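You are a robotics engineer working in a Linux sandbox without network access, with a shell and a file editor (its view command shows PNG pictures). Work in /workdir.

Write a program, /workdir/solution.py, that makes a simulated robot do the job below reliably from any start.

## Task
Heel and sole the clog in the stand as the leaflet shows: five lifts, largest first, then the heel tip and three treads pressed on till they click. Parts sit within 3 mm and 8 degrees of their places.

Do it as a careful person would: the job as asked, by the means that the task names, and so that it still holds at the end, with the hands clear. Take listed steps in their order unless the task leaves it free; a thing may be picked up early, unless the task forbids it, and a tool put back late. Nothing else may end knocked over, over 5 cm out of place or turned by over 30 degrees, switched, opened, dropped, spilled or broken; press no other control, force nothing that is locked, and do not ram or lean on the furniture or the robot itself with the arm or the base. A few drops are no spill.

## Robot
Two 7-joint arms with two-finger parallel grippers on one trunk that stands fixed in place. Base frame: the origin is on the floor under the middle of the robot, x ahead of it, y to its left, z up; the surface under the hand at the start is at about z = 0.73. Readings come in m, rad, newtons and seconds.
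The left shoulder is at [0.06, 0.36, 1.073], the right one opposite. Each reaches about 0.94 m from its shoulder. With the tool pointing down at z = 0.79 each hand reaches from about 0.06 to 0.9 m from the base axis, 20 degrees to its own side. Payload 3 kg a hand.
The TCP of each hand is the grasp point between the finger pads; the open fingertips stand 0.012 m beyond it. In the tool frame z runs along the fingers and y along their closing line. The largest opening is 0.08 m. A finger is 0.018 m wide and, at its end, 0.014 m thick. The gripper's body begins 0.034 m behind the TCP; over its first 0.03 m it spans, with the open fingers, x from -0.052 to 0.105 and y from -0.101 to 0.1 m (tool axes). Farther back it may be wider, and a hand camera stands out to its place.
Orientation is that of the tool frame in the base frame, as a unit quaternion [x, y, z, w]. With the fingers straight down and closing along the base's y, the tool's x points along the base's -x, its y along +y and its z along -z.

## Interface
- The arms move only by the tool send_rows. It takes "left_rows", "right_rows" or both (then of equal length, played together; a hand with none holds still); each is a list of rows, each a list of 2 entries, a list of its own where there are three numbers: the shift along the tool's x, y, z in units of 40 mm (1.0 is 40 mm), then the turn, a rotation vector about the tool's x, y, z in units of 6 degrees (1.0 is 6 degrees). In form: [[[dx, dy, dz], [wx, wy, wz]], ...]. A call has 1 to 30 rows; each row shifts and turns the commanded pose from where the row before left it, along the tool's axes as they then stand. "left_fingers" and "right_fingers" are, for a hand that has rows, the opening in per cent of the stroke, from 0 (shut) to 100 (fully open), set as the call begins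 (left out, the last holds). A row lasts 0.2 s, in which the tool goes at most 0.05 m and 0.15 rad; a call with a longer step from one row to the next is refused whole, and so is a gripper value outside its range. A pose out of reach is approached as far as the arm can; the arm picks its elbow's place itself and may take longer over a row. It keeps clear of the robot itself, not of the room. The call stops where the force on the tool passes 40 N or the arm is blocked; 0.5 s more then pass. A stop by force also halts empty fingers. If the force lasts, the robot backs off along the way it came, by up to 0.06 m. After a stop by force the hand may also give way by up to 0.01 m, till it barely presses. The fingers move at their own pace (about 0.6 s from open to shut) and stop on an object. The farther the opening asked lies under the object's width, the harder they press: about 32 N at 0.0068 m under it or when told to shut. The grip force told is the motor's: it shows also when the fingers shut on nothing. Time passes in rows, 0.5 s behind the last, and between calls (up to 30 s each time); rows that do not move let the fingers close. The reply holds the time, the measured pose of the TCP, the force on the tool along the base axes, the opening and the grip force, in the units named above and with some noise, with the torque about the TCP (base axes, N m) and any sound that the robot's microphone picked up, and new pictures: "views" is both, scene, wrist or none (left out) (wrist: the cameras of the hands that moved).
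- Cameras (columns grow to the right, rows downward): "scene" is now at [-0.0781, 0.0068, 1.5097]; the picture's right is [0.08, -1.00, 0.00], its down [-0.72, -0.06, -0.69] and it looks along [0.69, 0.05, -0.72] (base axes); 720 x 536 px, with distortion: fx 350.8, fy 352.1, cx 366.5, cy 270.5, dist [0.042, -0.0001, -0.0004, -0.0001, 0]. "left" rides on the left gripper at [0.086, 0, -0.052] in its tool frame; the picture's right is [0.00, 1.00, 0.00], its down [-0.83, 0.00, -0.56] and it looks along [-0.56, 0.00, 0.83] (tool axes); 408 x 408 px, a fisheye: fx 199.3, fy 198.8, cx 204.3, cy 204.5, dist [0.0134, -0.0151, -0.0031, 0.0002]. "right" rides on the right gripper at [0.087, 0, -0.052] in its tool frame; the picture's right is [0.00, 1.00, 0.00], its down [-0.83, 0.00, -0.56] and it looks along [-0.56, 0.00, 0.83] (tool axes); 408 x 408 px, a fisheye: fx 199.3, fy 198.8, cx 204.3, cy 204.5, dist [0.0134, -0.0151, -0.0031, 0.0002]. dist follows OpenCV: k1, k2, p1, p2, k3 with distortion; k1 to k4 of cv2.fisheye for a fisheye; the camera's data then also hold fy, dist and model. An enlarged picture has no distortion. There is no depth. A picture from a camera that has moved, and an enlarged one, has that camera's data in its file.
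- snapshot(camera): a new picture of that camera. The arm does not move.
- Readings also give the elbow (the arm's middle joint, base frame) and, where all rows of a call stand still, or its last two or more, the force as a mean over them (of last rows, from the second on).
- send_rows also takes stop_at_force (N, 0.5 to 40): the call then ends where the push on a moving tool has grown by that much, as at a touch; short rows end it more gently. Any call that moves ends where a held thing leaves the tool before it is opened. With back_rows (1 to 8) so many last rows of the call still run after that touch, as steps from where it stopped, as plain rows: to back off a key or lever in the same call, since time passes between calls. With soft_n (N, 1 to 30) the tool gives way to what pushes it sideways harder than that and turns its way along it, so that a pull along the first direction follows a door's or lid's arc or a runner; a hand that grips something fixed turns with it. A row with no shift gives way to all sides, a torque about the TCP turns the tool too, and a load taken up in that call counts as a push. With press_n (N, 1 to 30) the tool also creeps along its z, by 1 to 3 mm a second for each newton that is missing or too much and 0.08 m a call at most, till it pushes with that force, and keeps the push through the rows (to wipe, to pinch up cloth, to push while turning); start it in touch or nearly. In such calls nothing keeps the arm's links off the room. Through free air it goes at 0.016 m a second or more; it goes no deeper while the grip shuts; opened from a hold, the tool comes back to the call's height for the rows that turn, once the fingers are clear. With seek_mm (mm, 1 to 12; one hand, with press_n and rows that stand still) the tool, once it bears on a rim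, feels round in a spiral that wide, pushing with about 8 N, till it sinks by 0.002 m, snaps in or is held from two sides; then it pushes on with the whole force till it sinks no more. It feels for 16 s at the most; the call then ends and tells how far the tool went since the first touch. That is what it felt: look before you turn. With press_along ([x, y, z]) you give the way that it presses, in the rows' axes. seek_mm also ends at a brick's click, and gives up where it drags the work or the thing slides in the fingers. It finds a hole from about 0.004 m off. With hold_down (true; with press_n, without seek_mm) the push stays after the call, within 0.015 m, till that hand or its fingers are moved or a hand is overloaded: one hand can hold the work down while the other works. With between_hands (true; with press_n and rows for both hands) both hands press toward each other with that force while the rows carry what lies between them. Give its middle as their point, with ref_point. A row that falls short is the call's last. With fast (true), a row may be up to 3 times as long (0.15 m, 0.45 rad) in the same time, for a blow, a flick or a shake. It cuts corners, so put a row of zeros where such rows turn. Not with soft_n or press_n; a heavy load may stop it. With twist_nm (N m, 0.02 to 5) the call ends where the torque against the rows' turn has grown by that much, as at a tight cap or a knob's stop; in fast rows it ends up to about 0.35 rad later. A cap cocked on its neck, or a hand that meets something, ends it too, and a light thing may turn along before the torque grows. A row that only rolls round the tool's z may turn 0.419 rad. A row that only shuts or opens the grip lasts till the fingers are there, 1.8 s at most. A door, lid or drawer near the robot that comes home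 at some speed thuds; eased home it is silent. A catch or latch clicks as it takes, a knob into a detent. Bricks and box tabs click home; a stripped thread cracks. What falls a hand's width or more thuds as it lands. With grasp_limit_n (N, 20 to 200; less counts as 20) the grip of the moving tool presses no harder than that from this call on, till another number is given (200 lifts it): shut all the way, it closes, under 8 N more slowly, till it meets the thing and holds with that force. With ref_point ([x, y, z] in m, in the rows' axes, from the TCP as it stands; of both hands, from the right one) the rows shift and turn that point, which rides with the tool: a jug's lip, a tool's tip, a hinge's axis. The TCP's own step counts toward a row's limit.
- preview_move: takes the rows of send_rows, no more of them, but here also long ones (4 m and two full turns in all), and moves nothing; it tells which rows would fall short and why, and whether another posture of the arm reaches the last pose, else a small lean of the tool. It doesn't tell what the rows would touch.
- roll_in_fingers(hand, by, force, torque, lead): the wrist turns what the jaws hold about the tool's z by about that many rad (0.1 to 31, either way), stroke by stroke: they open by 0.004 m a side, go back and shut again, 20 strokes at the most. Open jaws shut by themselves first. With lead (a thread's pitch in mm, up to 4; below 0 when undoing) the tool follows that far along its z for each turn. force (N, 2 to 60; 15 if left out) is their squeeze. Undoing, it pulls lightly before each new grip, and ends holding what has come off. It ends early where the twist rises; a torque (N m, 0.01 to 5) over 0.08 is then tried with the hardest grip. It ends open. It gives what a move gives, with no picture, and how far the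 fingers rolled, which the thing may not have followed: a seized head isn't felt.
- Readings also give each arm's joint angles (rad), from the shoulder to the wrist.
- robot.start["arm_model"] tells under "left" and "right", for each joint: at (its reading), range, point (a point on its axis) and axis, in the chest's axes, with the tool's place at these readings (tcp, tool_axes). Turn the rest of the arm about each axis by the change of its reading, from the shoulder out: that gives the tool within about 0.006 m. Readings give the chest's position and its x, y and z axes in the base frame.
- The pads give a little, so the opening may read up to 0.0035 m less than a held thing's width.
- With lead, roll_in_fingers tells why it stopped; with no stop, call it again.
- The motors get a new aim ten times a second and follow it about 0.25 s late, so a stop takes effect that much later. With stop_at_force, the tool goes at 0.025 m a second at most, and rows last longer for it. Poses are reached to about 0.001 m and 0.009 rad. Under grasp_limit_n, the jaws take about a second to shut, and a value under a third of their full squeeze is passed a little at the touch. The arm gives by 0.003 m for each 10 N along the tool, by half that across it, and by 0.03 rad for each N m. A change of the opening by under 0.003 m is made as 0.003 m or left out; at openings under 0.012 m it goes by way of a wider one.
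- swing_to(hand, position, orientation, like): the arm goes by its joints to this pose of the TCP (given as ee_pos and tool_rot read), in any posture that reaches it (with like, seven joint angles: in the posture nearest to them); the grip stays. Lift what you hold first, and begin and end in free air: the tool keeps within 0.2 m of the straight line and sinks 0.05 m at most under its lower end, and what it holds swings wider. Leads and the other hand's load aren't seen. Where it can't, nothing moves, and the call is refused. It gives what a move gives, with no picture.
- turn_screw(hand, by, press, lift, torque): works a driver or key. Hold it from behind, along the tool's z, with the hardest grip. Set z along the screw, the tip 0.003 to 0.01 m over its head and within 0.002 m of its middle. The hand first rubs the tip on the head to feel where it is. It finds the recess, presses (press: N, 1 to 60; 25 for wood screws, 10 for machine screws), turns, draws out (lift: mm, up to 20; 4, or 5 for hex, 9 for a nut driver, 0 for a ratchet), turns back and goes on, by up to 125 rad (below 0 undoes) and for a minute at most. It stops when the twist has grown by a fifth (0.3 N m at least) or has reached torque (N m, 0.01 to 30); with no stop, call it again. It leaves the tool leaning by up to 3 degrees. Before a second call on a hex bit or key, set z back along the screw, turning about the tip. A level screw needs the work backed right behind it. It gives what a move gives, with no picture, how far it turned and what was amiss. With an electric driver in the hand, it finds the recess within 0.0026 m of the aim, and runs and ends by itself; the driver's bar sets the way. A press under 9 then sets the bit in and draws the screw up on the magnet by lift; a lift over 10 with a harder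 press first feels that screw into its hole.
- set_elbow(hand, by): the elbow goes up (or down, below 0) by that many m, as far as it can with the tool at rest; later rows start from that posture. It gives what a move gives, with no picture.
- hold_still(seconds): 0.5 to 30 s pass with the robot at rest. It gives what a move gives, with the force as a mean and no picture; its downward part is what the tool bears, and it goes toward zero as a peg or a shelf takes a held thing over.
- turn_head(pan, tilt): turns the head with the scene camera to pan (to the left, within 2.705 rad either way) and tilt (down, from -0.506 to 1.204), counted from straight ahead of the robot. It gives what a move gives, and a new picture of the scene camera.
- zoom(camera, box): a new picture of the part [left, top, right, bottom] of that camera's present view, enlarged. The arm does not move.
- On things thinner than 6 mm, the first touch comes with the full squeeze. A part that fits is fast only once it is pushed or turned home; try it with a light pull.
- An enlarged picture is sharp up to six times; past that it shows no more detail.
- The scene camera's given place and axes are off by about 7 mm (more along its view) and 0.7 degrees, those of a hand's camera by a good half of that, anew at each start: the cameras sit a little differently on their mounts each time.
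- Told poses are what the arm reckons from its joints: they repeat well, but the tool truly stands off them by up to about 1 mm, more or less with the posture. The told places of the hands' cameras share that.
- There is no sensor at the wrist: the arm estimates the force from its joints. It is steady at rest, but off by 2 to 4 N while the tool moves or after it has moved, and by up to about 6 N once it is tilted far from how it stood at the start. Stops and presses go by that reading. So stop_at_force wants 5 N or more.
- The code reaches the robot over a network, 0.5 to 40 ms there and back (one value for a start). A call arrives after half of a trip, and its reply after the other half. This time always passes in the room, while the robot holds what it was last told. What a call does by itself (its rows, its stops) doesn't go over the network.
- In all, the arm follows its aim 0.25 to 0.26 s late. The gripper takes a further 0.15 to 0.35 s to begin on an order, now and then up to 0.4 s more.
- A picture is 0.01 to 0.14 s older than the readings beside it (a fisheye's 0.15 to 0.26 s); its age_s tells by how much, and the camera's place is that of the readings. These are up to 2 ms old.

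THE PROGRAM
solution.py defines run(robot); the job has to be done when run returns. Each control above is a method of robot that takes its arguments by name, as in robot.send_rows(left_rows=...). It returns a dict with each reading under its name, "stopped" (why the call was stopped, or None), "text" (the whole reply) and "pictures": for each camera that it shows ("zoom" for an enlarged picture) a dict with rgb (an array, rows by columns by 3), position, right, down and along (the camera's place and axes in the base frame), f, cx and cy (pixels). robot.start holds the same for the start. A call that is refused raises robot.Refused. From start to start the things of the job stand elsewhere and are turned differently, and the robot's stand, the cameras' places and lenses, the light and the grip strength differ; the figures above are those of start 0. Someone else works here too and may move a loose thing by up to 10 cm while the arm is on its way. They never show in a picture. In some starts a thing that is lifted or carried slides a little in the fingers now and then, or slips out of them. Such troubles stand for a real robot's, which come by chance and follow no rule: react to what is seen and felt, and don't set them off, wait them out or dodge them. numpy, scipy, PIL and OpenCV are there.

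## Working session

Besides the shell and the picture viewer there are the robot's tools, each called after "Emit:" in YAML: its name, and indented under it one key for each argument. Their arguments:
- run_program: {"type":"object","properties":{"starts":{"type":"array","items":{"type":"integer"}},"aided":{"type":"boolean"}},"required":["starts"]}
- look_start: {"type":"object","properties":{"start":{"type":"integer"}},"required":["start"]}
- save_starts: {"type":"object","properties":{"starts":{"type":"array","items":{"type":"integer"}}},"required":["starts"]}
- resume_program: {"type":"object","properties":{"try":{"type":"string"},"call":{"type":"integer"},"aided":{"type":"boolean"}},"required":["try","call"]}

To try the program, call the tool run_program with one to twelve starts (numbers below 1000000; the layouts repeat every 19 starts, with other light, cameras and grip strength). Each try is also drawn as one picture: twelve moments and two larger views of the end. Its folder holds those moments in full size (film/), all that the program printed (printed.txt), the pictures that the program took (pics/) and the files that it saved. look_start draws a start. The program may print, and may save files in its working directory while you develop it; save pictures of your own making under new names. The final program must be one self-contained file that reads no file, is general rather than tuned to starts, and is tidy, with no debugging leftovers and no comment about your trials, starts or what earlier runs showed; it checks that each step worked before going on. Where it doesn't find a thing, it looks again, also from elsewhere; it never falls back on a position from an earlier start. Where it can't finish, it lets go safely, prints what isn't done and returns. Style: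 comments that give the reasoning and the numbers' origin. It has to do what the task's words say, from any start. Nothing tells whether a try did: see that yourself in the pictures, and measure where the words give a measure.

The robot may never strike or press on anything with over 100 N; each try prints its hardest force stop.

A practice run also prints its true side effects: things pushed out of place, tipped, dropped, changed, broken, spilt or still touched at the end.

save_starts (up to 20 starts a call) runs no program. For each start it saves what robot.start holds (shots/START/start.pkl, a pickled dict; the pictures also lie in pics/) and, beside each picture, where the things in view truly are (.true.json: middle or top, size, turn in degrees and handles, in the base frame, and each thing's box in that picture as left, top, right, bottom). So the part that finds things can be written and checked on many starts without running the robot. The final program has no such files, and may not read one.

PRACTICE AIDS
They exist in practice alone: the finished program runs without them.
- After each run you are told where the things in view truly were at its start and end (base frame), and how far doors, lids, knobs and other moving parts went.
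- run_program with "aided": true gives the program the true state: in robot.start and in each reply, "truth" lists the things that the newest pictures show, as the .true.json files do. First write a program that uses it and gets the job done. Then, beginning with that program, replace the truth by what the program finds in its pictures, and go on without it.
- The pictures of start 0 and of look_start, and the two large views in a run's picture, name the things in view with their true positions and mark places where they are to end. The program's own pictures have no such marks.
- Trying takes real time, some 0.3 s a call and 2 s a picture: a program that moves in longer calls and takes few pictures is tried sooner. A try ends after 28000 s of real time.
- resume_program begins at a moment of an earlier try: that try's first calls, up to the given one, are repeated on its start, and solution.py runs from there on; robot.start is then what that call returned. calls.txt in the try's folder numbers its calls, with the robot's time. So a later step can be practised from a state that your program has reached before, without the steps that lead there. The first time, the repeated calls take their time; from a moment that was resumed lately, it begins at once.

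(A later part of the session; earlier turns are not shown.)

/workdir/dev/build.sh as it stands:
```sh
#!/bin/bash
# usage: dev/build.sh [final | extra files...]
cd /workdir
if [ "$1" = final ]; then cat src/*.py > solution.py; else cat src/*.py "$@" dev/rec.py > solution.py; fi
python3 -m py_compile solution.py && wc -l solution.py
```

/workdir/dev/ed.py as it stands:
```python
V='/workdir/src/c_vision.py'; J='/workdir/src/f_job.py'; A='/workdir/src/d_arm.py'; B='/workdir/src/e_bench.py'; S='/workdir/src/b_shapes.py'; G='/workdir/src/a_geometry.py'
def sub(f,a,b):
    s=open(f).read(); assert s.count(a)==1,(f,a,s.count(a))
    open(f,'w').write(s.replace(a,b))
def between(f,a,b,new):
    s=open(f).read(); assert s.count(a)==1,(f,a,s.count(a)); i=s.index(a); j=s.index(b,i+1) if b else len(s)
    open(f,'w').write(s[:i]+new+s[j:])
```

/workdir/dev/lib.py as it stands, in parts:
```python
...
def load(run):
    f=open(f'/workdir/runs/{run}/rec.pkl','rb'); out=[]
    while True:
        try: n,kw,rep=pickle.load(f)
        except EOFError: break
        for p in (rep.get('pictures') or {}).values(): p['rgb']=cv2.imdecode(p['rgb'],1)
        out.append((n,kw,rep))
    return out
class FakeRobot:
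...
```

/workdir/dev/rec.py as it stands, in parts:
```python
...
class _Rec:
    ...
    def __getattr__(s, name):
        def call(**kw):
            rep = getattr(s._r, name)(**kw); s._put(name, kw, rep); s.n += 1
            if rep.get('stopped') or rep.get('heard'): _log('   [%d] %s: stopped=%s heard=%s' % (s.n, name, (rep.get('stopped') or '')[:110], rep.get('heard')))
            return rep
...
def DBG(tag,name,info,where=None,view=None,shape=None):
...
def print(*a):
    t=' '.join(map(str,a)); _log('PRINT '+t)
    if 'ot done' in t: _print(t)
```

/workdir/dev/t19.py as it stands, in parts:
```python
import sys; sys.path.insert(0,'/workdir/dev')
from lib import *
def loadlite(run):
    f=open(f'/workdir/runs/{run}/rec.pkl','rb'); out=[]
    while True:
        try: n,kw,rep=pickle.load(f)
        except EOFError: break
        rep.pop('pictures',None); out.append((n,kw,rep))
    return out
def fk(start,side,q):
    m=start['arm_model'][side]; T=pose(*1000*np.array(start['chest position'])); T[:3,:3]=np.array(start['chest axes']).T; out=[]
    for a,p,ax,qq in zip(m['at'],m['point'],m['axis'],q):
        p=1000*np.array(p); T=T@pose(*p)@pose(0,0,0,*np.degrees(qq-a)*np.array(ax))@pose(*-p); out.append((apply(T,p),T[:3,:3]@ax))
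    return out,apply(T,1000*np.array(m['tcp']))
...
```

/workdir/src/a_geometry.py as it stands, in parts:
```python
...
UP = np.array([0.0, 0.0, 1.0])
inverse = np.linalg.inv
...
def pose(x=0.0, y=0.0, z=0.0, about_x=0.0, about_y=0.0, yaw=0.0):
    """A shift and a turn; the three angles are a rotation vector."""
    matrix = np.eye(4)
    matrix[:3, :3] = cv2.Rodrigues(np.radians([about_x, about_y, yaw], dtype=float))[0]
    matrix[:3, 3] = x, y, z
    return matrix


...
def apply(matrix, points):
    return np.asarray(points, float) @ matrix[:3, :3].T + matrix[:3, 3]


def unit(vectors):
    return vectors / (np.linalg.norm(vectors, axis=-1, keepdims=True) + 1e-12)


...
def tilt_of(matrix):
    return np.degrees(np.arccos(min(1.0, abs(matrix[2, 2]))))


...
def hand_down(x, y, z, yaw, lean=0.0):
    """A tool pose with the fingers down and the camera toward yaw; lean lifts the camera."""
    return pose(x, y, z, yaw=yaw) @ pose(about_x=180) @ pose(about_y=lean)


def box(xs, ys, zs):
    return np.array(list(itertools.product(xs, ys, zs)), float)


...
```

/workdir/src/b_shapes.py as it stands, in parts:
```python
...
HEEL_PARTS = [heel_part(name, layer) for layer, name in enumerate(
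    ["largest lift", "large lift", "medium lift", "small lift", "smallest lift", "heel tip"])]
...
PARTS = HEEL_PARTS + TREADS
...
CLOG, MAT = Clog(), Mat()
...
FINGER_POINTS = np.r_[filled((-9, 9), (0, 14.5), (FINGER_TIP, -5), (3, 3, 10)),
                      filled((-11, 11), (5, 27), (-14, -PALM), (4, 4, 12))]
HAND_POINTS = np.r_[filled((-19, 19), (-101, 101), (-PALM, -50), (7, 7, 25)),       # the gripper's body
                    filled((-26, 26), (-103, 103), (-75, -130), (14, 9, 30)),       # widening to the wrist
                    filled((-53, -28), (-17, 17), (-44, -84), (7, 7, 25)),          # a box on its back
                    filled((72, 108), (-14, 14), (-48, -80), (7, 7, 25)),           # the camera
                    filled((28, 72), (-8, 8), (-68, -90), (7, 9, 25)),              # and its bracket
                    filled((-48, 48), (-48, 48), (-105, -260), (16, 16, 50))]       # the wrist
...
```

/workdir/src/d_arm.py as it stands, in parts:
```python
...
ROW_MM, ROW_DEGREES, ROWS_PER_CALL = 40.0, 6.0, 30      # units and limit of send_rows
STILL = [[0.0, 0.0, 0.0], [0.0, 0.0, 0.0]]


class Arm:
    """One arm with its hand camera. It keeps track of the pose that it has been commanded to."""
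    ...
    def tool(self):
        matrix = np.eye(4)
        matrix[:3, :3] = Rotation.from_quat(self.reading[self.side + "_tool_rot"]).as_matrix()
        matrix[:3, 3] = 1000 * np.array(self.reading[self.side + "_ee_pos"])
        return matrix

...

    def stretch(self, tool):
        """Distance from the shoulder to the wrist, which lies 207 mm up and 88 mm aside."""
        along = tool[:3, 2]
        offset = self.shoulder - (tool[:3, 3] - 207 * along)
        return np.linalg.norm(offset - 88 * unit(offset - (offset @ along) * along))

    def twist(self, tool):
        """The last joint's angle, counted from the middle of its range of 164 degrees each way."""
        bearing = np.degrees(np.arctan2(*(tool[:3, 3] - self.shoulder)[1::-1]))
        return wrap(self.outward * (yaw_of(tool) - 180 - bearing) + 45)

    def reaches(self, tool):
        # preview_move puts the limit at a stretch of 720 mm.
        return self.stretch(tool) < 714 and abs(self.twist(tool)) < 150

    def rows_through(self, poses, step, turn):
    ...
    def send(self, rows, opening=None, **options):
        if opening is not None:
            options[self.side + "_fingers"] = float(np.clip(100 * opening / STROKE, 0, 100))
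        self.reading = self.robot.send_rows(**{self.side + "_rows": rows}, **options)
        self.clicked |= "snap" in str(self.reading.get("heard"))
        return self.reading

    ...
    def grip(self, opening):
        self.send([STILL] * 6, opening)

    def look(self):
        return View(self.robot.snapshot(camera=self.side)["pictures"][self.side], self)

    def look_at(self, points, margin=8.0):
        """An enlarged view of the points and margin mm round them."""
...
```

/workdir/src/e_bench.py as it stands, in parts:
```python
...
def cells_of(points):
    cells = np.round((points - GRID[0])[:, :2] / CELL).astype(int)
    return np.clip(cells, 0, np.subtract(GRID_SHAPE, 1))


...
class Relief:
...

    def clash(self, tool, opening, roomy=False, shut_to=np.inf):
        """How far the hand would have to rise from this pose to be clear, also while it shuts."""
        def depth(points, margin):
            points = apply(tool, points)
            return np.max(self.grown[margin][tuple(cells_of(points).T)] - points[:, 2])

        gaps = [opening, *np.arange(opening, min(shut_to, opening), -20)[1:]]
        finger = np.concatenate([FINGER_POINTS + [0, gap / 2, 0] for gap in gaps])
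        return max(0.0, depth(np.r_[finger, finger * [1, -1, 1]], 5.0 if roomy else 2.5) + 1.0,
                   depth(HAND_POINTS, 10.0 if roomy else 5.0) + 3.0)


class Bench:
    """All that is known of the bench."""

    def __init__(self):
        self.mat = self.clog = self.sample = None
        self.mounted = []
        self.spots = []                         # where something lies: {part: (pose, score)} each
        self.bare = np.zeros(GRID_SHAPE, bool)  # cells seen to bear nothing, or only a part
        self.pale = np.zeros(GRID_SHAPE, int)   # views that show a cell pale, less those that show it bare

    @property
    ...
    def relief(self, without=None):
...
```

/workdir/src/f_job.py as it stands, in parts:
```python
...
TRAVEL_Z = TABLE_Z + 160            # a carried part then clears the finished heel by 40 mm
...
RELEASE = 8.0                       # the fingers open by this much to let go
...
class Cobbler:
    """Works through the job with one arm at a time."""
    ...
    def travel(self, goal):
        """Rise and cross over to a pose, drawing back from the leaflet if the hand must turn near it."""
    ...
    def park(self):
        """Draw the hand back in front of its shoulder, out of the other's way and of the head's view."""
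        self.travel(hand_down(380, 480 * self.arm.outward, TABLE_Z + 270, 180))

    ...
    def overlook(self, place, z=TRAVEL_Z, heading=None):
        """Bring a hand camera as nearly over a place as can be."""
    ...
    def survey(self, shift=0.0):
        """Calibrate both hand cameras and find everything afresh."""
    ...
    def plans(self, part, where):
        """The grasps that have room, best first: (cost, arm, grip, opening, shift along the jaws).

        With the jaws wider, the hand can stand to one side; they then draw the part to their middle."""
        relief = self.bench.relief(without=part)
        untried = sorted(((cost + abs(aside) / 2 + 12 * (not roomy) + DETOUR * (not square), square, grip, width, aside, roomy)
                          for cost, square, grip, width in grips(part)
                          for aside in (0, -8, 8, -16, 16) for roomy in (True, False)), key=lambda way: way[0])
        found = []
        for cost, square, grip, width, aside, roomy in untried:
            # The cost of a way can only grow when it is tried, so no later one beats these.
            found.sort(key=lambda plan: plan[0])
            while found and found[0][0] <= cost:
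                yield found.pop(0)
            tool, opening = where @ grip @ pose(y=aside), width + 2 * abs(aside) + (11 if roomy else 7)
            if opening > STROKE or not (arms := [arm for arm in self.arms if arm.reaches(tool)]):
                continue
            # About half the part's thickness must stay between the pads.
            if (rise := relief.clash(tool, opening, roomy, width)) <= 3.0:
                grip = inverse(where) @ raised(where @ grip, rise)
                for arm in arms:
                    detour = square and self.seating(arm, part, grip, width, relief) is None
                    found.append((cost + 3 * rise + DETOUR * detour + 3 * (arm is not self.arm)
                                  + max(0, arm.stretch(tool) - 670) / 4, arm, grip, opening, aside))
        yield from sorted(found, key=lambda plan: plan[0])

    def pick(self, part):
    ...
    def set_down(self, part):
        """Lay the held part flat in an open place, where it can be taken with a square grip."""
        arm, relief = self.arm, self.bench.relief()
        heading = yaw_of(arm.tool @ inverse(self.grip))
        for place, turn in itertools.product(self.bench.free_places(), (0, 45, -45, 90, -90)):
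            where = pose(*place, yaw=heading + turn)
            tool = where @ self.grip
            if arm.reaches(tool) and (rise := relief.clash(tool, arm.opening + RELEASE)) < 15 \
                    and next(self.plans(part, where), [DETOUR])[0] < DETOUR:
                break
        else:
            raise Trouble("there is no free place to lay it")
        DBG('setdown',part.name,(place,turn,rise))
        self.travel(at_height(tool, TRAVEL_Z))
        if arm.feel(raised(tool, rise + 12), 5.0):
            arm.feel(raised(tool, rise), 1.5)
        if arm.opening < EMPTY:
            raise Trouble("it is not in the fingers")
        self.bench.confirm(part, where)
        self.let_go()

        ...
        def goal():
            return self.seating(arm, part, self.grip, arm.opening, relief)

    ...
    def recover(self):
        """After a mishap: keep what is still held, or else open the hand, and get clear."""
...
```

```bash
cd /workdir && python3 - <<'EOF'
import sys; sys.path.insert(0,'/workdir/dev')
from ed import *
between(A,"    def stretch(self, tool):","    def twist(",'''    def wrist(self, tool):
        """Where the last joint but one is: 207 mm up the tool and 88 mm toward the shoulder."""
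        along = tool[:3, 2]
        offset = self.shoulder - (tool[:3, 3] - 207 * along)
        return tool[:3, 3] - 207 * along + 88 * unit(offset - (offset @ along) * along)

    def stretch(self, tool):
        return np.linalg.norm(self.wrist(tool) - self.shoulder)

    def forearm(self, tool):
        """Points on the underside of the forearm, with the elbow up. It bulges to one side."""
        wrist, span = self.wrist(tool), self.stretch(tool)
        # Upper arm and forearm are 327 and 393 mm long; the forearm is cranked by 12 degrees.
        dip = 12 + np.degrees(np.arccos(min(1.0, (span ** 2 + 393 ** 2 - 327 ** 2) / (2 * span * 393))))
        ahead = apply(pose(0, 0, 0, *dip * unit(np.cross(UP, wrist - self.shoulder))), (wrist - self.shoulder) / span)
        aside = unit(np.cross(ahead, tool[:3, 2]))
        return np.concatenate([wrist - back * ahead + out * aside + radius * LOWER_HALF for back, out, radius in (
            (0, -10, 55), (0, 30, 55), (0, 70, 55), (70, 80, 38), (130, 75, 38), (210, 15, 65), (290, 0, 62))])

''')
sub(A,'''STILL = [[0.0, 0.0, 0.0], [0.0, 0.0, 0.0]]
''','''STILL = [[0.0, 0.0, 0.0], [0.0, 0.0, 0.0]]
LOWER_HALF = unit(box(*[np.linspace(-2.5, 2.5, 11)] * 2, (-1,)))        # of a ball
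''')
between(B,"    def clash(self, tool","\n\nclass Bench",'''    def depth(self, points, margin):
        """How far points would have to rise to be clear of all within margin of them."""
        return np.max(self.grown[margin][tuple(cells_of(points).T)] - points[:, 2])

    def clash(self, tool, opening, roomy=False, shut_to=np.inf):
        """How far the hand would have to rise from this pose to be clear, also while it shuts."""
        gaps = [opening, *np.arange(opening, min(shut_to, opening), -20)[1:]]
        finger = np.concatenate([FINGER_POINTS + [0, gap / 2, 0] for gap in gaps])
        return max(0.0, self.depth(apply(tool, np.r_[finger, finger * [1, -1, 1]]), 5.0 if roomy else 2.5) + 1.0,
                   self.depth(apply(tool, HAND_POINTS), 10.0 if roomy else 5.0) + 3.0)

    def admits(self, arm, tool):
        """Whether an arm reaches a pose with its forearm clear."""
        return arm.reaches(tool) and self.depth(arm.forearm(tool), 10.0) < -8
''')
sub(J,"[arm for arm in self.arms if arm.reaches(tool)]","[arm for arm in self.arms if relief.admits(arm, tool)]")
sub(J,"if arm.reaches(tool) and (rise := relief.clash(tool, arm.opening + RELEASE)) < 15","if relief.admits(arm, tool) and (rise := relief.clash(tool, arm.opening + RELEASE)) < 15")
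EOF
cat > dev/t20.py <<'EOF'
import sys; sys.path.insert(0,'/workdir/dev')
from t19 import *
for run in sys.argv[1:]:
    f=open(f'/workdir/runs/{run}/rec.pkl','rb'); st=pickle.load(f)[2]
    for p in st['pictures'].values(): p['rgb']=cv2.imdecode(p['rgb'],1)
    arms={s:Arm(FakeRobot(st),s) for s in('left','right')}; E=[]; seen=set()
    for i,(n,kw,r) in enumerate(loadlite(run)):
        for s,a in arms.items():
            if s+'_rows' in kw and 'time' in r:
                a.reading=r; t=a.tool
                if t[2,3]>800: continue
                js,tcp=fk(st,s,r[s+'_joint angles']); P=a.forearm(t).reshape(7,-1,3); cen=P[:,60]+np.array([0,0,1])*np.array([55,55,55,38,38,65,62])[:,None]
                e=cen[2]-(js[5][0]+70*js[5][1]); e2=cen[6]-(js[5][0]-290*js[4][1]); key=(s,*np.round(t[:2,3]/30),round(tilt_of(t)/10))
                E.append(np.r_[e,e2])
                if tilt_of(t)>18 and key not in seen: print(run,i,s,round(tilt_of(t)),e.round(),e2.round()); seen.add(key)
    print(run,'max',abs(np.array(E)).max(0).round())
EOF
python3 dev/t20.py 018_start{4,5,6,7,8,9,10,11}; cat dev/t6.py; python3 dev/t6.py
```

```text
018_start4 max [104. 159.  17. 420. 276. 564.]
018_start5 221 left 20 [-41.  -8. -13.] [-375.  284.  328.]
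018_start5 231 left 20 [-130.  -59.  -35.] [-170.  189.  497.]
018_start5 max [138.  59.  37. 446. 292. 530.]
018_start6 116 left 30 [-22. -28. -15.] [-409.  125.  388.]
018_start6 126 left 30 [-76. -20. -46.] [-213.  183.  490.]
018_start6 195 left 20 [-1. -2.  0.] [-442.  184.  328.]
018_start6 205 left 20 [-29. -76.  -3.] [-188.   99.  536.]
018_start6 max [ 79.  81.  47. 443. 225. 539.]
018_start7 140 right 20 [ 9. 20.  7.] [-19.  56.  14.]
018_start7 150 right 20 [ 79. -44.  12.] [-24.  47.   2.]
018_start7 220 right 40 [-18.  14. -18.] [-8. 27. -2.]
018_start7 234 right 41 [-20.  14. -20.] [-7. 23. -5.]
018_start7 245 right 41 [-18.  12. -19.] [-6. 19. -4.]
018_start7 max [ 79.  46.  20. 473. 285. 448.]
018_start8 max [ 51.  46.   2. 402. 186. 572.]
018_start9 195 left 30 [ 6. 22. -9.] [-422.  153.  364.]
018_start9 205 left 30 [  3.  44. -15.] [-167.  151.  526.]
018_start9 max [ 79. 131.  15. 422. 153. 575.]
018_start10 max [ 30.  87.   7. 369. 191. 566.]
018_start11 146 left 20 [-18.  -6.  -5.] [-421.  265.  296.]
018_start11 156 left 20 [-148.  -94.  -31.] [-213.   61.  536.]
018_start11 max [154.  94.  33. 512. 265. 558.]
import sys; sys.path.insert(0,'/workdir/dev')
from lib import *
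def synthetic(s):
    st=pickle.load(open(f'/workdir/shots/{s}/start.pkl','rb')); T=truth(s); c=true_clog(T)
    k=Cobbler(FakeRobot(st)); b=k.bench; b.clog=c; b.mat=pose(*c[:3,3])@pose(55); b.sample=pose(127,-225)@c
    loc=(GRID-c[:3,3]).reshape(*GRID_SHAPE,3)
    b.bare=~((loc[...,1]>385)&(loc[...,0]>70)&(loc[...,0]<290))&(loc[...,0]>-350)
    l=T.get('clog leaflet'); lp=pose(*1000*np.array(l['centre']),yaw=l['yaw']) if l else pose(300,0)@c
    q=apply(inverse(lp),GRID).reshape(*GRID_SHAPE,3); b.pale=((abs(q[...,0])<215)&(q[...,1]>-96)).astype(int)
    b.spots=[{p:(b.rest(p,true_part(T,p)),.8)} for p in PARTS]
    return k,T
if __name__=='__main__':
  for s in range(19):
    k,T=synthetic(s); b=k.bench; out=[]; t=time.time()
    for p in PARTS:
        w=b.loose[p]; pl=next(k.plans(p,w),None)
        if not pl: out.append('NONE(%s %s)'%(p.name,np.round(w[:2,3]-b.clog[:2,3])))
        else:
            c,a,g,o,dy=pl; k.arm=a
            out.append('%s%d/%d%s(%d)'%(a.side[0],(yaw_of(g)+.5)%360,tilt_of(g)+.5,'%+d'%dy if dy else '',c))
        b.bare|=cv2.dilate(heights_of([(p.solid,w)]),disc(8))>0; b.forget(w); b.mounted.append(p)
    print(s,' '.join(out),'%.1fs'%(time.time()-t))
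0 l180/0(2) l90/0(4) l180/0(2) l180/10-8(15) l90/20(47) l180/0(2) r50/0(61) r90/0(0) r0/0(2) 1.6s
1 r90/0(12) l35/10(63) l270/10(12) r90/20(56) l180/0(5) r250/0-8(62) r25/0(45) r90/0(0) r0/0(0) 1.1s
2 l180/0(2) l90/0(4) l180/0(2) r0/10(9) r0/0(0) r320/0(57) r90/0(0) r90/0(0) r0/0(0) 0.6s
3 l90/0(4) l310/0(54) l180/0(2) l290/10-8(79) l180/0(2) l90/10(19) r270/0(5) r90/0(0) r0/0(0) 1.3s
4 l90/0(4) l90/0(4) l180/0(2) l0/0(30) l270/0(15) r50/0(48) r90/0(0) r90/0(0) r180/0(32) 0.5s
5 l90/0+8(20) l180/10-8(24) l180/0(2) l270/0(8) l0/20(42) r0/10-8(13) r90/0(0) r90/0(0) r345/10(51) 0.5s
6 l90/0(6) l180/0(2) l180/0(2) l270/10(22) l180/0(2) l0/20(50) r270/0(5) r90/0(4) r0/10(18) 0.4s
7 l90/10(16) l180/0(2) l270/10(12) r260/20+8(77) l270/10-8(25) r140/30(75) r90/0(0) r270/0(2) r0/0(3) 1.0s
8 l180/0(2) l180/10(8) l180/0(2) l305/0(57) l40/0(45) l180/0-8(6) r270/0(5) r15/0(45) r0/0(0) 0.8s
9 l180/0(2) l180/0(2) r0/0(3) l180/0(5) l120/0(45) l90/10(22) l90/0(0) l90/0+8(4) r0/0(3) 0.4s
10 l180/0(2) l180/0+8(18) l180/0(2) l180/10(20) l180/0(2) l45/0(45) r90/0(10) r140/0(45) r105/0-8(56) 0.7s
11 l180/10(12) l90/0(4) l90/10+8(23) r270/10(63) l90/0(7) l180/0-8(15) l90/0(0) r15/0(48) r0/0(3) 0.7s
12 l270/10(12) l180/0(2) l180/0(2) l90/0(4) l180/0(2) r180/0-16(55) r90/0(0) r270/0(2) r0/0(0) 0.6s
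13 l180/0(2) l180/10(8) l180/0(2) r165/20(69) l180/10(11) r330/10-8(77) r90/0(0) r90/0(0) r0/0(0) 4.2s
14 l180/0(2) l0/10(36) l180/0(2) l180/10(8) l180/0(7) l180/10-8(12) r55/0-8(57) r270/0(2) r325/0(45) 0.8s
15 l180/0(2) l90/0(4) l180/0(2) r0/0(3) l0/30(51) r0/10-8(25) r35/0+8(49) r90/0(0) r0/0(0) 0.5s
16 l90/0(4) l180/0(2) l90/0(4) l90/10(10) l0/20(42) r0/10+16(29) r90/0(0) r90/0(0) r0/0(3) 0.4s
17 l270/0(6) l180/0(2) l180/10(8) l125/0(45) l180/0(2) l185/0(62) l175/10(62) l90/0(0) l215/0(45) 2.0s
18 l180/0(2) l270/0(6) l180/0(2) r270/10(15) l90/20-8(58) r135/0+8(52) r90/0(0) r90/0(0) r0/0(1) 0.7s
```

```bash
cd /workdir && python3 - <<'EOF'
import sys; sys.path.insert(0,'/workdir/dev')
from t19 import *
c=loadlite('018_start5'); st=c[0][2]
for s in ('left','right'): print(s,st['arm_model'][s])
for i in (221,231,150,100):
    r=c[i][2]
    if 'time' not in r: continue
    js,tcp=fk(st,'left',r['left_joint angles']); print(i,r['left_joint angles'],tcp,'wrist',js[5][0],'ax6',js[5][1],'ax5',js[4][1],'elbow',js[3][0],'ax7',js[6][1])
EOF
```

```text
left {'at': [0.25011, 0.25604, 0.1213, 1.72351, -0.03386, 1.16396, 0.37996], 'range': [[-2.86234, 2.86234], [-1.72788, 1.72788], [-2.86234, 2.86234], [0.10472, 3.03687], [-2.86234, 2.86234], [-0.57596, 3.12414], [-3.64774, 2.07694]], 'point': [[0.06, 0.36, 0.0], [0.06, 0.36, 0.0], [0.1375, 0.3402, 0.3057], [0.2118, 0.3109, 0.285], [0.5705, 0.1703, 0.2088], [0.5705, 0.1703, 0.2088], [0.6523, 0.1376, 0.1018]], 'axis': [[0.0, 0.0, -1.0], [0.2475, 0.9689, 0.0], [-0.2454, 0.0627, -0.9674], [0.3592, 0.9328, -0.0307], [-0.8527, 0.3413, 0.3956], [0.3718, 0.9283, 0.0004], [-0.0003, -0.0003, 1.0]], 'slides': [False, False, False, False, False, False, False], 'tcp': [0.6523, 0.1376, 0.0018], 'tool_axes': [[-1.0, 0.001, -0.0003], [0.001, 1.0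, 0.0003], [0.0003, 0.0003, -1.0]]}
right {'at': [0.10315, -0.12898, 0.09774, 2.29336, 0.01501, 0.97721, 0.19129], 'range': [[-2.86234, 2.86234], [-1.72788, 1.72788], [-2.86234, 2.86234], [0.10472, 3.03687], [-2.86234, 2.86234], [-0.57596, 3.12414], [-3.64774, 2.07694]], 'point': [[0.06, -0.36, 0.0], [0.06, -0.36, 0.0], [0.0196, -0.3642, 0.3134], [0.0997, -0.3478, 0.3239], [0.4572, -0.2772, 0.1774], [0.4572, -0.2772, 0.1774], [0.5436, -0.2605, 0.0703]], 'axis': [[0.0, 0.0, 1.0], [-0.1029, 0.9947, 0.0], [-0.128, -0.0132, 0.9917], [-0.1986, 0.98, -0.0125], [0.8135, 0.1577, -0.5597], [-0.1904, 0.9817, -0.0001], [-0.0003, -0.0002, -1.0]], 'slides': [False, False, False, False, False, False, False], 'tcp': [0.5435, -0.2605, -0.0297], 'tool_axes': [[-1.0, -0.0003, 0.0003], [-0.0003, 1.0, -0.0002], [-0.0003, -0.0002, -1.0]]}
221 [0.143, 1.325, 0.723, 1.04, -1.07, 0.735, -2.531] [759.18 -75.21 775.06] wrist [650.51  26.14 943.97] ax6 [0.82 0.54 0.2 ] ax5 [-0.56  0.66  0.5 ] elbow [ 370.72  259.98 1089.84] ax7 [-0.32  0.14  0.94]
231 [0.005, 0.787, 0.67, 2.103, -1.602, 0.466, -1.59] [479.24 -34.06 762.  ] wrist [446.74  75.17 955.96] ax6 [ 0.88 -0.34  0.34] ax5 [-0.11  0.54  0.84] elbow [ 329.42  307.27 1250.24] ax7 [-0.31  0.13  0.94]
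100 [0.023, 0.552, 0.401, 1.63, -0.243, 1.011, 0.499] [698.58 120.66 958.39] wrist [ 621.73  163.04 1165.54] ax6 [ 0.48  0.88 -0.  ] ax5 [-0.74  0.41  0.53] elbow [ 289.8   322.37 1302.18] ax7 [0. 0. 1.]
```

```bash
cd /workdir && python3 - <<'EOF'
import sys; sys.path.insert(0,'/workdir/dev')
from ed import *
sub(A,"aside = unit(np.cross(ahead, tool[:3, 2]))","aside = self.outward * unit(np.cross(tool[:3, 2], ahead))")
sub(A,"It bulges to one side.","It bulges on its inner side.")
sub('/workdir/dev/t20.py',"e=cen[2]-(js[5][0]+70*js[5][1]); e2=cen[6]-(js[5][0]-290*js[4][1])","e=cen[2]-(js[5][0]-a.outward*70*js[5][1]); e2=cen[6]-(js[5][0]+a.outward*290*js[4][1])")
EOF
python3 dev/t20.py 018_start{4,5,6,7,8,9,10,11}; python3 dev/t6.py | cut -c1-150 | grep -E "NONE|/[2345]0"
```

```text
018_start4 max [ 57.  63.   9. 103. 104.  28.]
018_start5 221 left 20 [-10. -44.   3.] [-50. -97.  36.]
018_start5 231 left 20 [-42.  25. -17.] [-104. -121.   12.]
018_start5 max [ 42.  58.  17. 115. 142.  63.]
018_start6 116 left 30 [-21. -30. -14.] [-16. -49.  -1.]
018_start6 126 left 30 [-55.  18. -31.] [-44. -36. -20.]
018_start6 195 left 20 [-1. -2.  0.] [-1. -3.  1.]
018_start6 205 left 20 [-14.  50. -10.] [13. 14. -1.]
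018_start6 max [56. 56. 31. 52. 72. 21.]
018_start7 140 right 20 [ 9. 20.  7.] [-19.  56.  14.]
018_start7 150 right 20 [ 79. -44.  12.] [-24.  47.   2.]
018_start7 220 right 40 [-18.  14. -18.] [-8. 27. -2.]
018_start7 234 right 41 [-20.  14. -20.] [-7. 23. -5.]
018_start7 245 right 41 [-18.  12. -19.] [-6. 19. -4.]
018_start7 max [79. 46. 20. 35. 56. 14.]
018_start8 max [30. 56.  2. 54. 85. 18.]
018_start9 195 left 30 [ 1. 23. -7.] [14. 37. -1.]
018_start9 205 left 30 [ 11.  44. -18.] [ 24.  36. -10.]
018_start9 max [79. 83. 19. 75. 80. 13.]
018_start10 max [ 48.  87.   7.  79. 157.  49.]
018_start11 146 left 20 [  1. -19.   4.] [-22. -44.  10.]
018_start11 156 left 20 [ 8. 35. -4.] [-35. -30.  -8.]
018_start11 max [49. 35. 15. 41. 48. 11.]
0 l180/0(2) l90/0(4) l180/0(2) l180/10-8(15) l90/20(47) l180/0(2) r50/0(61) r90/0(0) r0/0(2) 1.6s
1 r90/0(12) l35/10(63) l270/10(12) r90/20(56) l180/0(5) r250/0-8(62) r25/0(45) r90/0(0) r0/0(0) 1.1s
5 l90/0+8(20) l180/10-8(24) l180/0(2) l270/0(8) l0/20(42) r0/10-8(13) r90/0(0) r90/0(0) r345/10(51) 0.5s
6 l90/0(6) l180/0(2) l180/0(2) l270/10(22) l180/0(2) l0/20(50) r270/0(5) r90/0(4) r0/10(18) 0.4s
7 l90/10(16) l180/0(2) l270/10(12) r260/20+8(77) l270/10-8(25) r140/30(75) r90/0(0) r270/0(2) r0/0(3) 1.1s
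13 l180/0(2) l180/10(8) l180/0(2) r165/20(69) l180/10(11) r330/10-8(77) r90/0(0) r90/0(0) r0/0(0) 4.1s
15 l180/0(2) l90/0(4) l180/0(2) r0/0(3) l0/30(51) r0/10-8(25) r35/0+8(49) r90/0(0) r0/0(0) 0.5s
16 l90/0(4) l180/0(2) l90/0(4) l90/10(10) l0/20(42) r0/10+16(29) r90/0(0) r90/0(0) r0/0(3) 0.4s
18 l180/0(2) l270/0(6) l180/0(2) r270/10(15) l90/20-8(58) r135/0+8(52) r90/0(0) r90/0(0) r0/0(1) 0.7s
```

```bash
cd /workdir && cat > dev/x1.py <<'EOF'


def run(robot):
    k=Cobbler(robot); b=k.bench
    for k.arm in k.arms: k.park()
    k.survey()
    rng=np.random.default_rng(int(b.clog[0,3]*7+abs(b.clog[1,3])*13))
    NM={'largest lift':'largest heel lift','large lift':'large heel lift','medium lift':'medium heel lift','small lift':'small heel lift','smallest lift':'smallest heel lift','heel tip':'black heel tip'}
    for part in [PARTS[i] for i in (0,8,2,7,4,6,5)]:
        try:
            k.pick(part)
        except Trouble as t:
            print(part.name,t); k.recover()
            if k.grip is None: k.lost_at=None; continue
        arm=k.arm
        x=rng.uniform(-150,-30) if part in HEEL_PARTS else rng.uniform(-20,140); y=rng.uniform(-65,65)
        at=apply(b.clog,[x,y,0]); goal=arm.aim.copy(); goal[:2,3]=at[:2]
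        if not arm.reaches(goal): goal=hand_down(*at[:2],TRAVEL_Z,180)
        d=unit((goal-arm.aim)[:3,3]*[1,1,0]); speed=rng.choice([0.1,15,30])
        try:
            k.travel(pose(*-1.5*speed*d)@goal)
        except Trouble as t: print(t)
        end=pose(*1.5*speed*d)@goal
        arm.send(arm.rows_through([end],speed+.01,7.5)+[STILL]*6,arm.opening+5); arm.aim=arm.tool; k.grip=None
        arm.grip(60)
        T=None
        for heading in (180,270,0,90):
            try: k.overlook(at+80*pose(yaw=heading)[:3,0],TRAVEL_Z+60,heading)
            except Trouble as t: print(t); continue
            v=k.arm.look(); DBG('wide',part.name,'',b.clog,v,CLOG)
            v=k.arm.look_at(at+box((-90,90),(-90,90),(20,)),0); DBG('mid',part.name,at.round(),b.clog,v,CLOG)
            for _,_,rep in [(0,0,REC.last)]:
                for t in rep['truth']:
                    if t['name']==NM.get(part.name,part.name): T=t
            if T:
                v=k.arm.look_at(1000*np.array(T['centre'])+rng.normal(0,3,3)+box((-38,38),(-38,38),(0,)),0); DBG('close',part.name,'',b.clog,v,CLOG)
        DBG('landed',part.name,('from',round(x),round(y),speed,'to',T and apply(inverse(b.clog),1000*np.array(T['centre'])).round(),T and {a:c for a,c in T.items() if a not in('name','centre','box')}))
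EOF
sed -i 's/rep = getattr(s._r, name)(\*\*kw); s._put/rep = s.last = getattr(s._r, name)(**kw); s._put/' dev/rec.py && dev/build.sh dev/x1.py
```

```text
1717 solution.py
```

Emit:
run_program:
  starts: [0,4,9,12,16]
  aided: true

```text
start 0: the program ran to its end; ended at 484 s after 247 calls; force stops 0; side effects: none; picture: runs/019_start0/film.png
truly, at the start (base frame, m): largest heel lift middle [0.71, 0.223, 0.741], turned -82.0 degrees; large heel lift middle [0.543, 0.323, 0.74], turned 98.0 degrees; medium heel lift middle [0.611, 0.227, 0.741], turned -51.0 degrees; small heel lift middle [0.733, 0.031, 0.741], turned -156.0 degrees; smallest heel lift middle [0.741, 0.381, 0.741], turned -8.0 degrees; black heel tip middle [0.783, 0.25, 0.741], turned -10.0 degrees; ball tread middle [0.529, -0.12, 0.738], turned 88.0 degrees; front tread middle [0.665, -0.302, 0.741], turned -161.0 degrees; toe plate middle [0.657, -0.158, 0.741], turned 101.0 degrees; unfinished wooden clog middle [0.625, 0.03, 0.792], turned -90.0 degrees; iron shoe stand middle [0.625, 0.03, 0.774], turned -90.0 degrees; finished wooden clog middle [0.752, -0.195, 0.778], turned -90.0 degrees; teal work mat middle [0.68, 0.03, 0.733], turned -90.0 degrees
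truly, at the end (base frame, m): largest heel lift middle [0.714, 0.321, 0.741], turned -78.0 degrees; large heel lift middle [0.543, 0.323, 0.74], turned 98.0 degrees; medium heel lift middle [0.594, 0.18, 0.748], turned 106.0 degrees; small heel lift middle [0.733, 0.031, 0.741], turned -156.0 degrees; smallest heel lift middle [0.728, 0.116, 0.741], turned 163.0 degrees; black heel tip middle [0.721, 0.089, 0.749], turned 53.0 degrees; ball tread middle [0.52, 0.072, 0.738], turned -69.0 degrees; front tread middle [0.64, 0.073, 0.798], turned -147.0 degrees; toe plate middle [0.622, -0.082, 0.833], turned 61.0 degrees; unfinished wooden clog middle [0.625, 0.03, 0.792], turned -90.0 degrees; iron shoe stand middle [0.625, 0.03, 0.774], turned -90.0 degrees; teal work mat middle [0.68, 0.03, 0.733], turned -90.0 degrees; clog leaflet middle [0.96, 0.01, 0.863], turned -93.0 degrees; finished wooden clog middle [0.752, -0.195, 0.778], turned -90.0 degrees

start 4: the program ran to its end; ended at 542 s after 275 calls; force stops 0; side effects: none; picture: runs/019_start4/film.png
truly, at the start (base frame, m): largest heel lift middle [0.66, 0.173, 0.741], turned -82.0 degrees; large heel lift middle [0.498, 0.291, 0.741], turned 122.0 degrees; medium heel lift middle [0.51, 0.201, 0.741], turned 67.0 degrees; small heel lift middle [0.734, 0.138, 0.741], turned 169.0 degrees; smallest heel lift middle [0.76, 0.269, 0.741], turned -3.0 degrees; black heel tip middle [0.716, -0.064, 0.741], turned -12.0 degrees; ball tread middle [0.541, -0.298, 0.741], turned 95.0 degrees; front tread middle [0.549, -0.458, 0.735], turned 62.0 degrees; toe plate middle [0.51, -0.204, 0.741], turned 117.0 degrees; unfinished wooden clog middle [0.575, -0.02, 0.792],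 turned -90.0 degrees; finished wooden clog middle [0.702, -0.245, 0.778], turned -90.0 degrees; iron shoe stand middle [0.575, -0.02, 0.774], turned -90.0 degrees; teal work mat middle [0.63, -0.02, 0.733], turned -90.0 degrees; green shorts middle [0.746, 0.513, 0.763], its own corners (two of the hem, then the upper outer ends) [[0.7, 0.523, 0.731], [0.709, 0.394, 0.731], [0.813, 0.395, 0.736], [0.839, 0.543, 0.732]], the middle of its top edge [0.766, 0.437, 0.731], 18% lying open; clog leaflet middle [0.897, -0.082, 0.863], turned -84.0 degrees
truly, at the end (base frame, m): largest heel lift middle [0.508, 0.127, 0.744], turned -82.0 degrees; large heel lift middle [0.497, 0.291, 0.741], turned 122.0 degrees; medium heel lift middle [0.544, 0.17, 0.741], turned 55.0 degrees; small heel lift middle [0.734, 0.138, 0.741], turned 169.0 degrees; smallest heel lift middle [0.652, 0.021, 0.741], turned 105.0 degrees; black heel tip middle [0.482, 0.064, 0.739], turned 172.0 degrees; ball tread middle [0.654, -0.088, 0.741], turned 58.0 degrees; front tread middle [0.512, -0.143, 0.745], turned 61.0 degrees; toe plate middle [0.471, -0.051, 0.735], turned 28.0 degrees; unfinished wooden clog middle [0.575, -0.02, 0.792], turned -90.0 degrees; iron shoe stand middle [0.575, -0.02, 0.774], turned -90.0 degrees; teal work mat middle [0.63, -0.02, 0.733], turned -90.0 degrees; finished wooden clog middle [0.702, -0.245, 0.778], turned -90.0 degrees; clog leaflet middle [0.897, -0.082, 0.863], turned -84.0 degrees

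start 9: the program ran to its end; ended at 571 s after 279 calls; force stops 0; side effects: none; picture: runs/019_start9/film.png
truly, at the start (base frame, m): largest heel lift middle [0.66, 0.223, 0.741], turned -82.0 degrees; large heel lift middle [0.578, 0.35, 0.741], turned 49.0 degrees; medium heel lift middle [0.487, 0.23, 0.739], turned 130.0 degrees; small heel lift middle [0.724, 0.147, 0.741], turned 1.0 degrees; smallest heel lift middle [0.698, 0.345, 0.741], turned 127.0 degrees; black heel tip middle [0.666, 0.056, 0.741], turned -59.0 degrees; ball tread middle [0.569, -0.158, 0.741], turned -145.0 degrees; front tread middle [0.496, -0.34, 0.739], turned 115.0 degrees; toe plate middle [0.437, -0.259, 0.735], turned 51.0 degrees; unfinished wooden clog middle [0.575, 0.03, 0.792], turned -90.0 degrees; finished wooden clog middle [0.702, -0.195, 0.778], turned -90.0 degrees; iron shoe stand middle [0.575, 0.03, 0.774], turned -90.0 degrees; teal work mat middle [0.63, 0.03, 0.733], turned -90.0 degrees
truly, at the end (base frame, m): largest heel lift middle [0.67, 0.128, 0.741], turned -61.0 degrees; large heel lift middle [0.578, 0.35, 0.741], turned 49.0 degrees; medium heel lift middle [0.579, 0.187, 0.747], turned 131.0 degrees; small heel lift middle [0.724, 0.147, 0.741], turned 1.0 degrees; smallest heel lift middle [0.714, 0.203, 0.741], turned 72.0 degrees; black heel tip middle [0.555, 0.081, 0.791], turned -56.0 degrees; ball tread middle [0.67, -0.079, 0.741], turned -67.0 degrees; front tread middle [0.465, -0.119, 0.735], turned 157.0 degrees; toe plate middle [0.497, -0.067, 0.74], turned 45.0 degrees; unfinished wooden clog middle [0.575, 0.03, 0.792], turned -90.0 degrees; iron shoe stand middle [0.575, 0.03, 0.774],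 turned -90.0 degrees; teal work mat middle [0.63, 0.03, 0.733], turned -90.0 degrees; clog leaflet middle [0.876, 0.018, 0.863], turned -91.0 degrees; finished wooden clog middle [0.702, -0.195, 0.778], turned -90.0 degrees

start 12: the program crashed; ended at 529 s after 263 calls; force stops 0; side effects: clog tip is still touched; picture: runs/019_start12/film.png
truly, at the start (base frame, m): largest heel lift middle [0.791, 0.176, 0.741], turned -75.0 degrees; large heel lift middle [0.587, 0.289, 0.741], turned -114.0 degrees; medium heel lift middle [0.601, 0.199, 0.741], turned -65.0 degrees; small heel lift middle [0.712, 0.159, 0.741], turned 161.0 degrees; smallest heel lift middle [0.728, 0.253, 0.741], turned -179.0 degrees; black heel tip middle [0.742, -0.083, 0.741], turned 137.0 degrees; ball tread middle [0.544, -0.36, 0.74], turned -41.0 degrees; front tread middle [0.498, -0.164, 0.735], turned -132.0 degrees; toe plate middle [0.583, -0.274, 0.741], turned 67.0 degrees; unfinished wooden clog middle [0.625, -0.02, 0.792], turned -90.0 degrees; finished wooden clog middle [0.752, -0.245, 0.778], turned -90.0 degrees; iron shoe stand middle [0.625, -0.02, 0.774], turned -90.0 degrees; teal work mat middle [0.68, -0.02, 0.733], turned -90.0 degrees
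truly, at the end (base frame, m): largest heel lift middle [0.637, 0.031, 0.793], turned -81.0 degrees; large heel lift middle [0.587, 0.289, 0.741], turned -114.0 degrees; medium heel lift middle [0.722, 0.054, 0.741], turned -116.0 degrees; small heel lift middle [0.712, 0.159, 0.741], turned 161.0 degrees; smallest heel lift middle [0.653, 0.137, 0.741], turned -179.0 degrees; black heel tip middle [0.711, -0.016, 0.881], turned 136.0 degrees; ball tread middle [0.535, -0.077, 0.739], turned -136.0 degrees; front tread middle [0.634, -0.062, 0.836], turned -132.0 degrees; toe plate middle [0.704, -0.037, 0.741], turned 160.0 degrees; unfinished wooden clog middle [0.625, -0.02, 0.792], turned -90.0 degrees; teal work mat middle [0.68, -0.02, 0.733], turned -90.0 degrees; iron shoe stand middle [0.625, -0.02, 0.774], turned -90.0 degrees; clog leaflet middle [0.954, -0.026, 0.863], turned -88.0 degrees; finished wooden clog middle [0.752, -0.245, 0.778], turned -90.0 degrees
Traceback (most recent call last):
  File "solution.py", line 1697, in run
    _run(REC)
    ~~~~^^^^^
  File "solution.py", line 1660, in run
    arm.send(arm.rows_through([end],speed+.01,7.5)+[STILL]*6,arm.opening+5); arm.aim=arm.tool; k.grip=None
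    ~~~~~~~~^^^^^^^^^^^^^^^^^^^^^^^^^^^^^^^^^^^^^^^^^^^^^^^^^^^^^^^^^^^^^^^
  File "solution.py", line 816, in send
    self.reading = self.robot.send_rows(**{self.side + "_rows": rows}, **options)
                   ~~~~~~~~~~~~~~~~~~~~^^^^^^^^^^^^^^^^^^^^^^^^^^^^^^^^^^^^^^^^^^
  File "solution.py", line 1689, in call
    rep = s.last = getattr(s._r, name)(**kw); s._put(name, kw, rep); s.n += 1
                   ~~~~~~~~~~~~~~~~~~~^^^^^^
Refused: Expecting ',' delimiter: line 1 column 200001 (char 200000)

start 16: the program ran to its end; ended at 560 s after 280 calls; force stops 0; side effects: none; picture: runs/019_start16/film.png
truly, at the start (base frame, m): largest heel lift middle [0.719, 0.202, 0.741], turned 100.0 degrees; large heel lift middle [0.611, 0.257, 0.741], turned -122.0 degrees; medium heel lift middle [0.49, 0.278, 0.74], turned 117.0 degrees; small heel lift middle [0.705, 0.1, 0.741], turned -96.0 degrees; smallest heel lift middle [0.731, 0.311, 0.741], turned -115.0 degrees; black heel tip middle [0.75, -0.034, 0.741], turned 171.0 degrees; ball tread middle [0.458, -0.205, 0.735], turned 143.0 degrees; front tread middle [0.517, -0.392, 0.739], turned -180.0 degrees; toe plate middle [0.621, -0.432, 0.735], turned -103.0 degrees; finished wooden clog middle [0.702, -0.245, 0.778], turned -90.0 degrees; unfinished wooden clog middle [0.575, -0.02, 0.792], turned -90.0 degrees; iron shoe stand middle [0.575, -0.02, 0.774], turned -90.0 degrees; green shorts middle [0.746, 0.513, 0.763], its own corners (two of the hem, then the upper outer ends) [[0.7, 0.523, 0.731], [0.709, 0.394, 0.731], [0.813, 0.395, 0.736], [0.839, 0.543, 0.732]], the middle of its top edge [0.766, 0.437, 0.731], 18% lying open; teal work mat middle [0.63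, -0.02, 0.733], turned -90.0 degrees
truly, at the end (base frame, m): largest heel lift middle [0.652, 0.247, 0.765], turned 53.0 degrees; large heel lift middle [0.611, 0.258, 0.741], turned -122.0 degrees; medium heel lift middle [0.478, 0.081, 0.738], turned -11.0 degrees; small heel lift middle [0.705, 0.1, 0.741], turned -96.0 degrees; smallest heel lift middle [0.51, 0.163, 0.741], turned -171.0 degrees; black heel tip middle [0.464, 0.053, 0.744], turned -10.0 degrees; ball tread middle [0.556, 0.033, 0.787], turned 91.0 degrees; front tread middle [0.659, -0.046, 0.741], turned 28.0 degrees; toe plate middle [0.64, -0.054, 0.751], turned -102.0 degrees; unfinished wooden clog middle [0.575, -0.02, 0.792], turned -90.0 degrees; iron shoe stand middle [0.575, -0.02, 0.774], turned -90.0 degrees; teal work mat middle [0.63, -0.02, 0.733], turned -90.0 degrees; finished wooden clog middle [0.702, -0.245, 0.778], turned -90.0 degrees; clog leaflet middle [0.894, -0.047, 0.863], turned -91.0 degrees
```

```bash
cd /workdir; ls; ls src dev runs; wc -l src/*.py; cat dev/build.sh
```

```text
__pycache__
dev
pics
runs
shots
solution.py
src
start0
dev:
base.py
build.sh
e1.py
e2.py
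e3.py
e4.py
e5.py
e6.py
e7.py
e8.py
e9.py
ed.py
g1.py
g2.py
g3.py
g4.py
g5.py
g6.py
g7.py
g8.py
geo.py
lib.py
log.py
mont.py
rec.py
sum.py
t1.py
t10.py
t11.py
t12.py
t13.py
t14.py
t15.py
t16.py
t17.py
t18.py
t19.py
t2.py
t20.py
t3.py
t4.py
t5.py
t6.py
t7.py
t8.py
t9.py
truth.json
x1.py

runs:
002_start1
003_start0
004_start0
005_start0
006_start0
007_start0
008_start0
009_start0
010_start0
010_start1
010_start10
010_start11
010_start14
010_start17
010_start2
010_start3
010_start7
010_start8
011_start14
012_start14
013_start9
014_start9
015_start9
016_start0
016_start1
016_start2
016_start3
016_start4
016_start5
017_start0
017_start1
017_start2
017_start3
018_start10
018_start11
018_start4
018_start5
018_start6
018_start7
018_start8
018_start9
019_start0
019_start12
019_start16
019_start4
019_start9

src:
a_geometry.py
b_shapes.py
c_vision.py
d_arm.py
e_bench.py
f_job.py
  127 src/a_geometry.py
  282 src/b_shapes.py
  323 src/c_vision.py
  163 src/d_arm.py
  292 src/e_bench.py
  449 src/f_job.py
 1636 total
#!/bin/bash
# usage: dev/build.sh [final | extra files...]
cd /workdir
if [ "$1" = final ]; then cat src/*.py > solution.py; else cat src/*.py "$@" dev/rec.py > solution.py; fi
python3 -m py_compile solution.py && wc -l solution.py
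```

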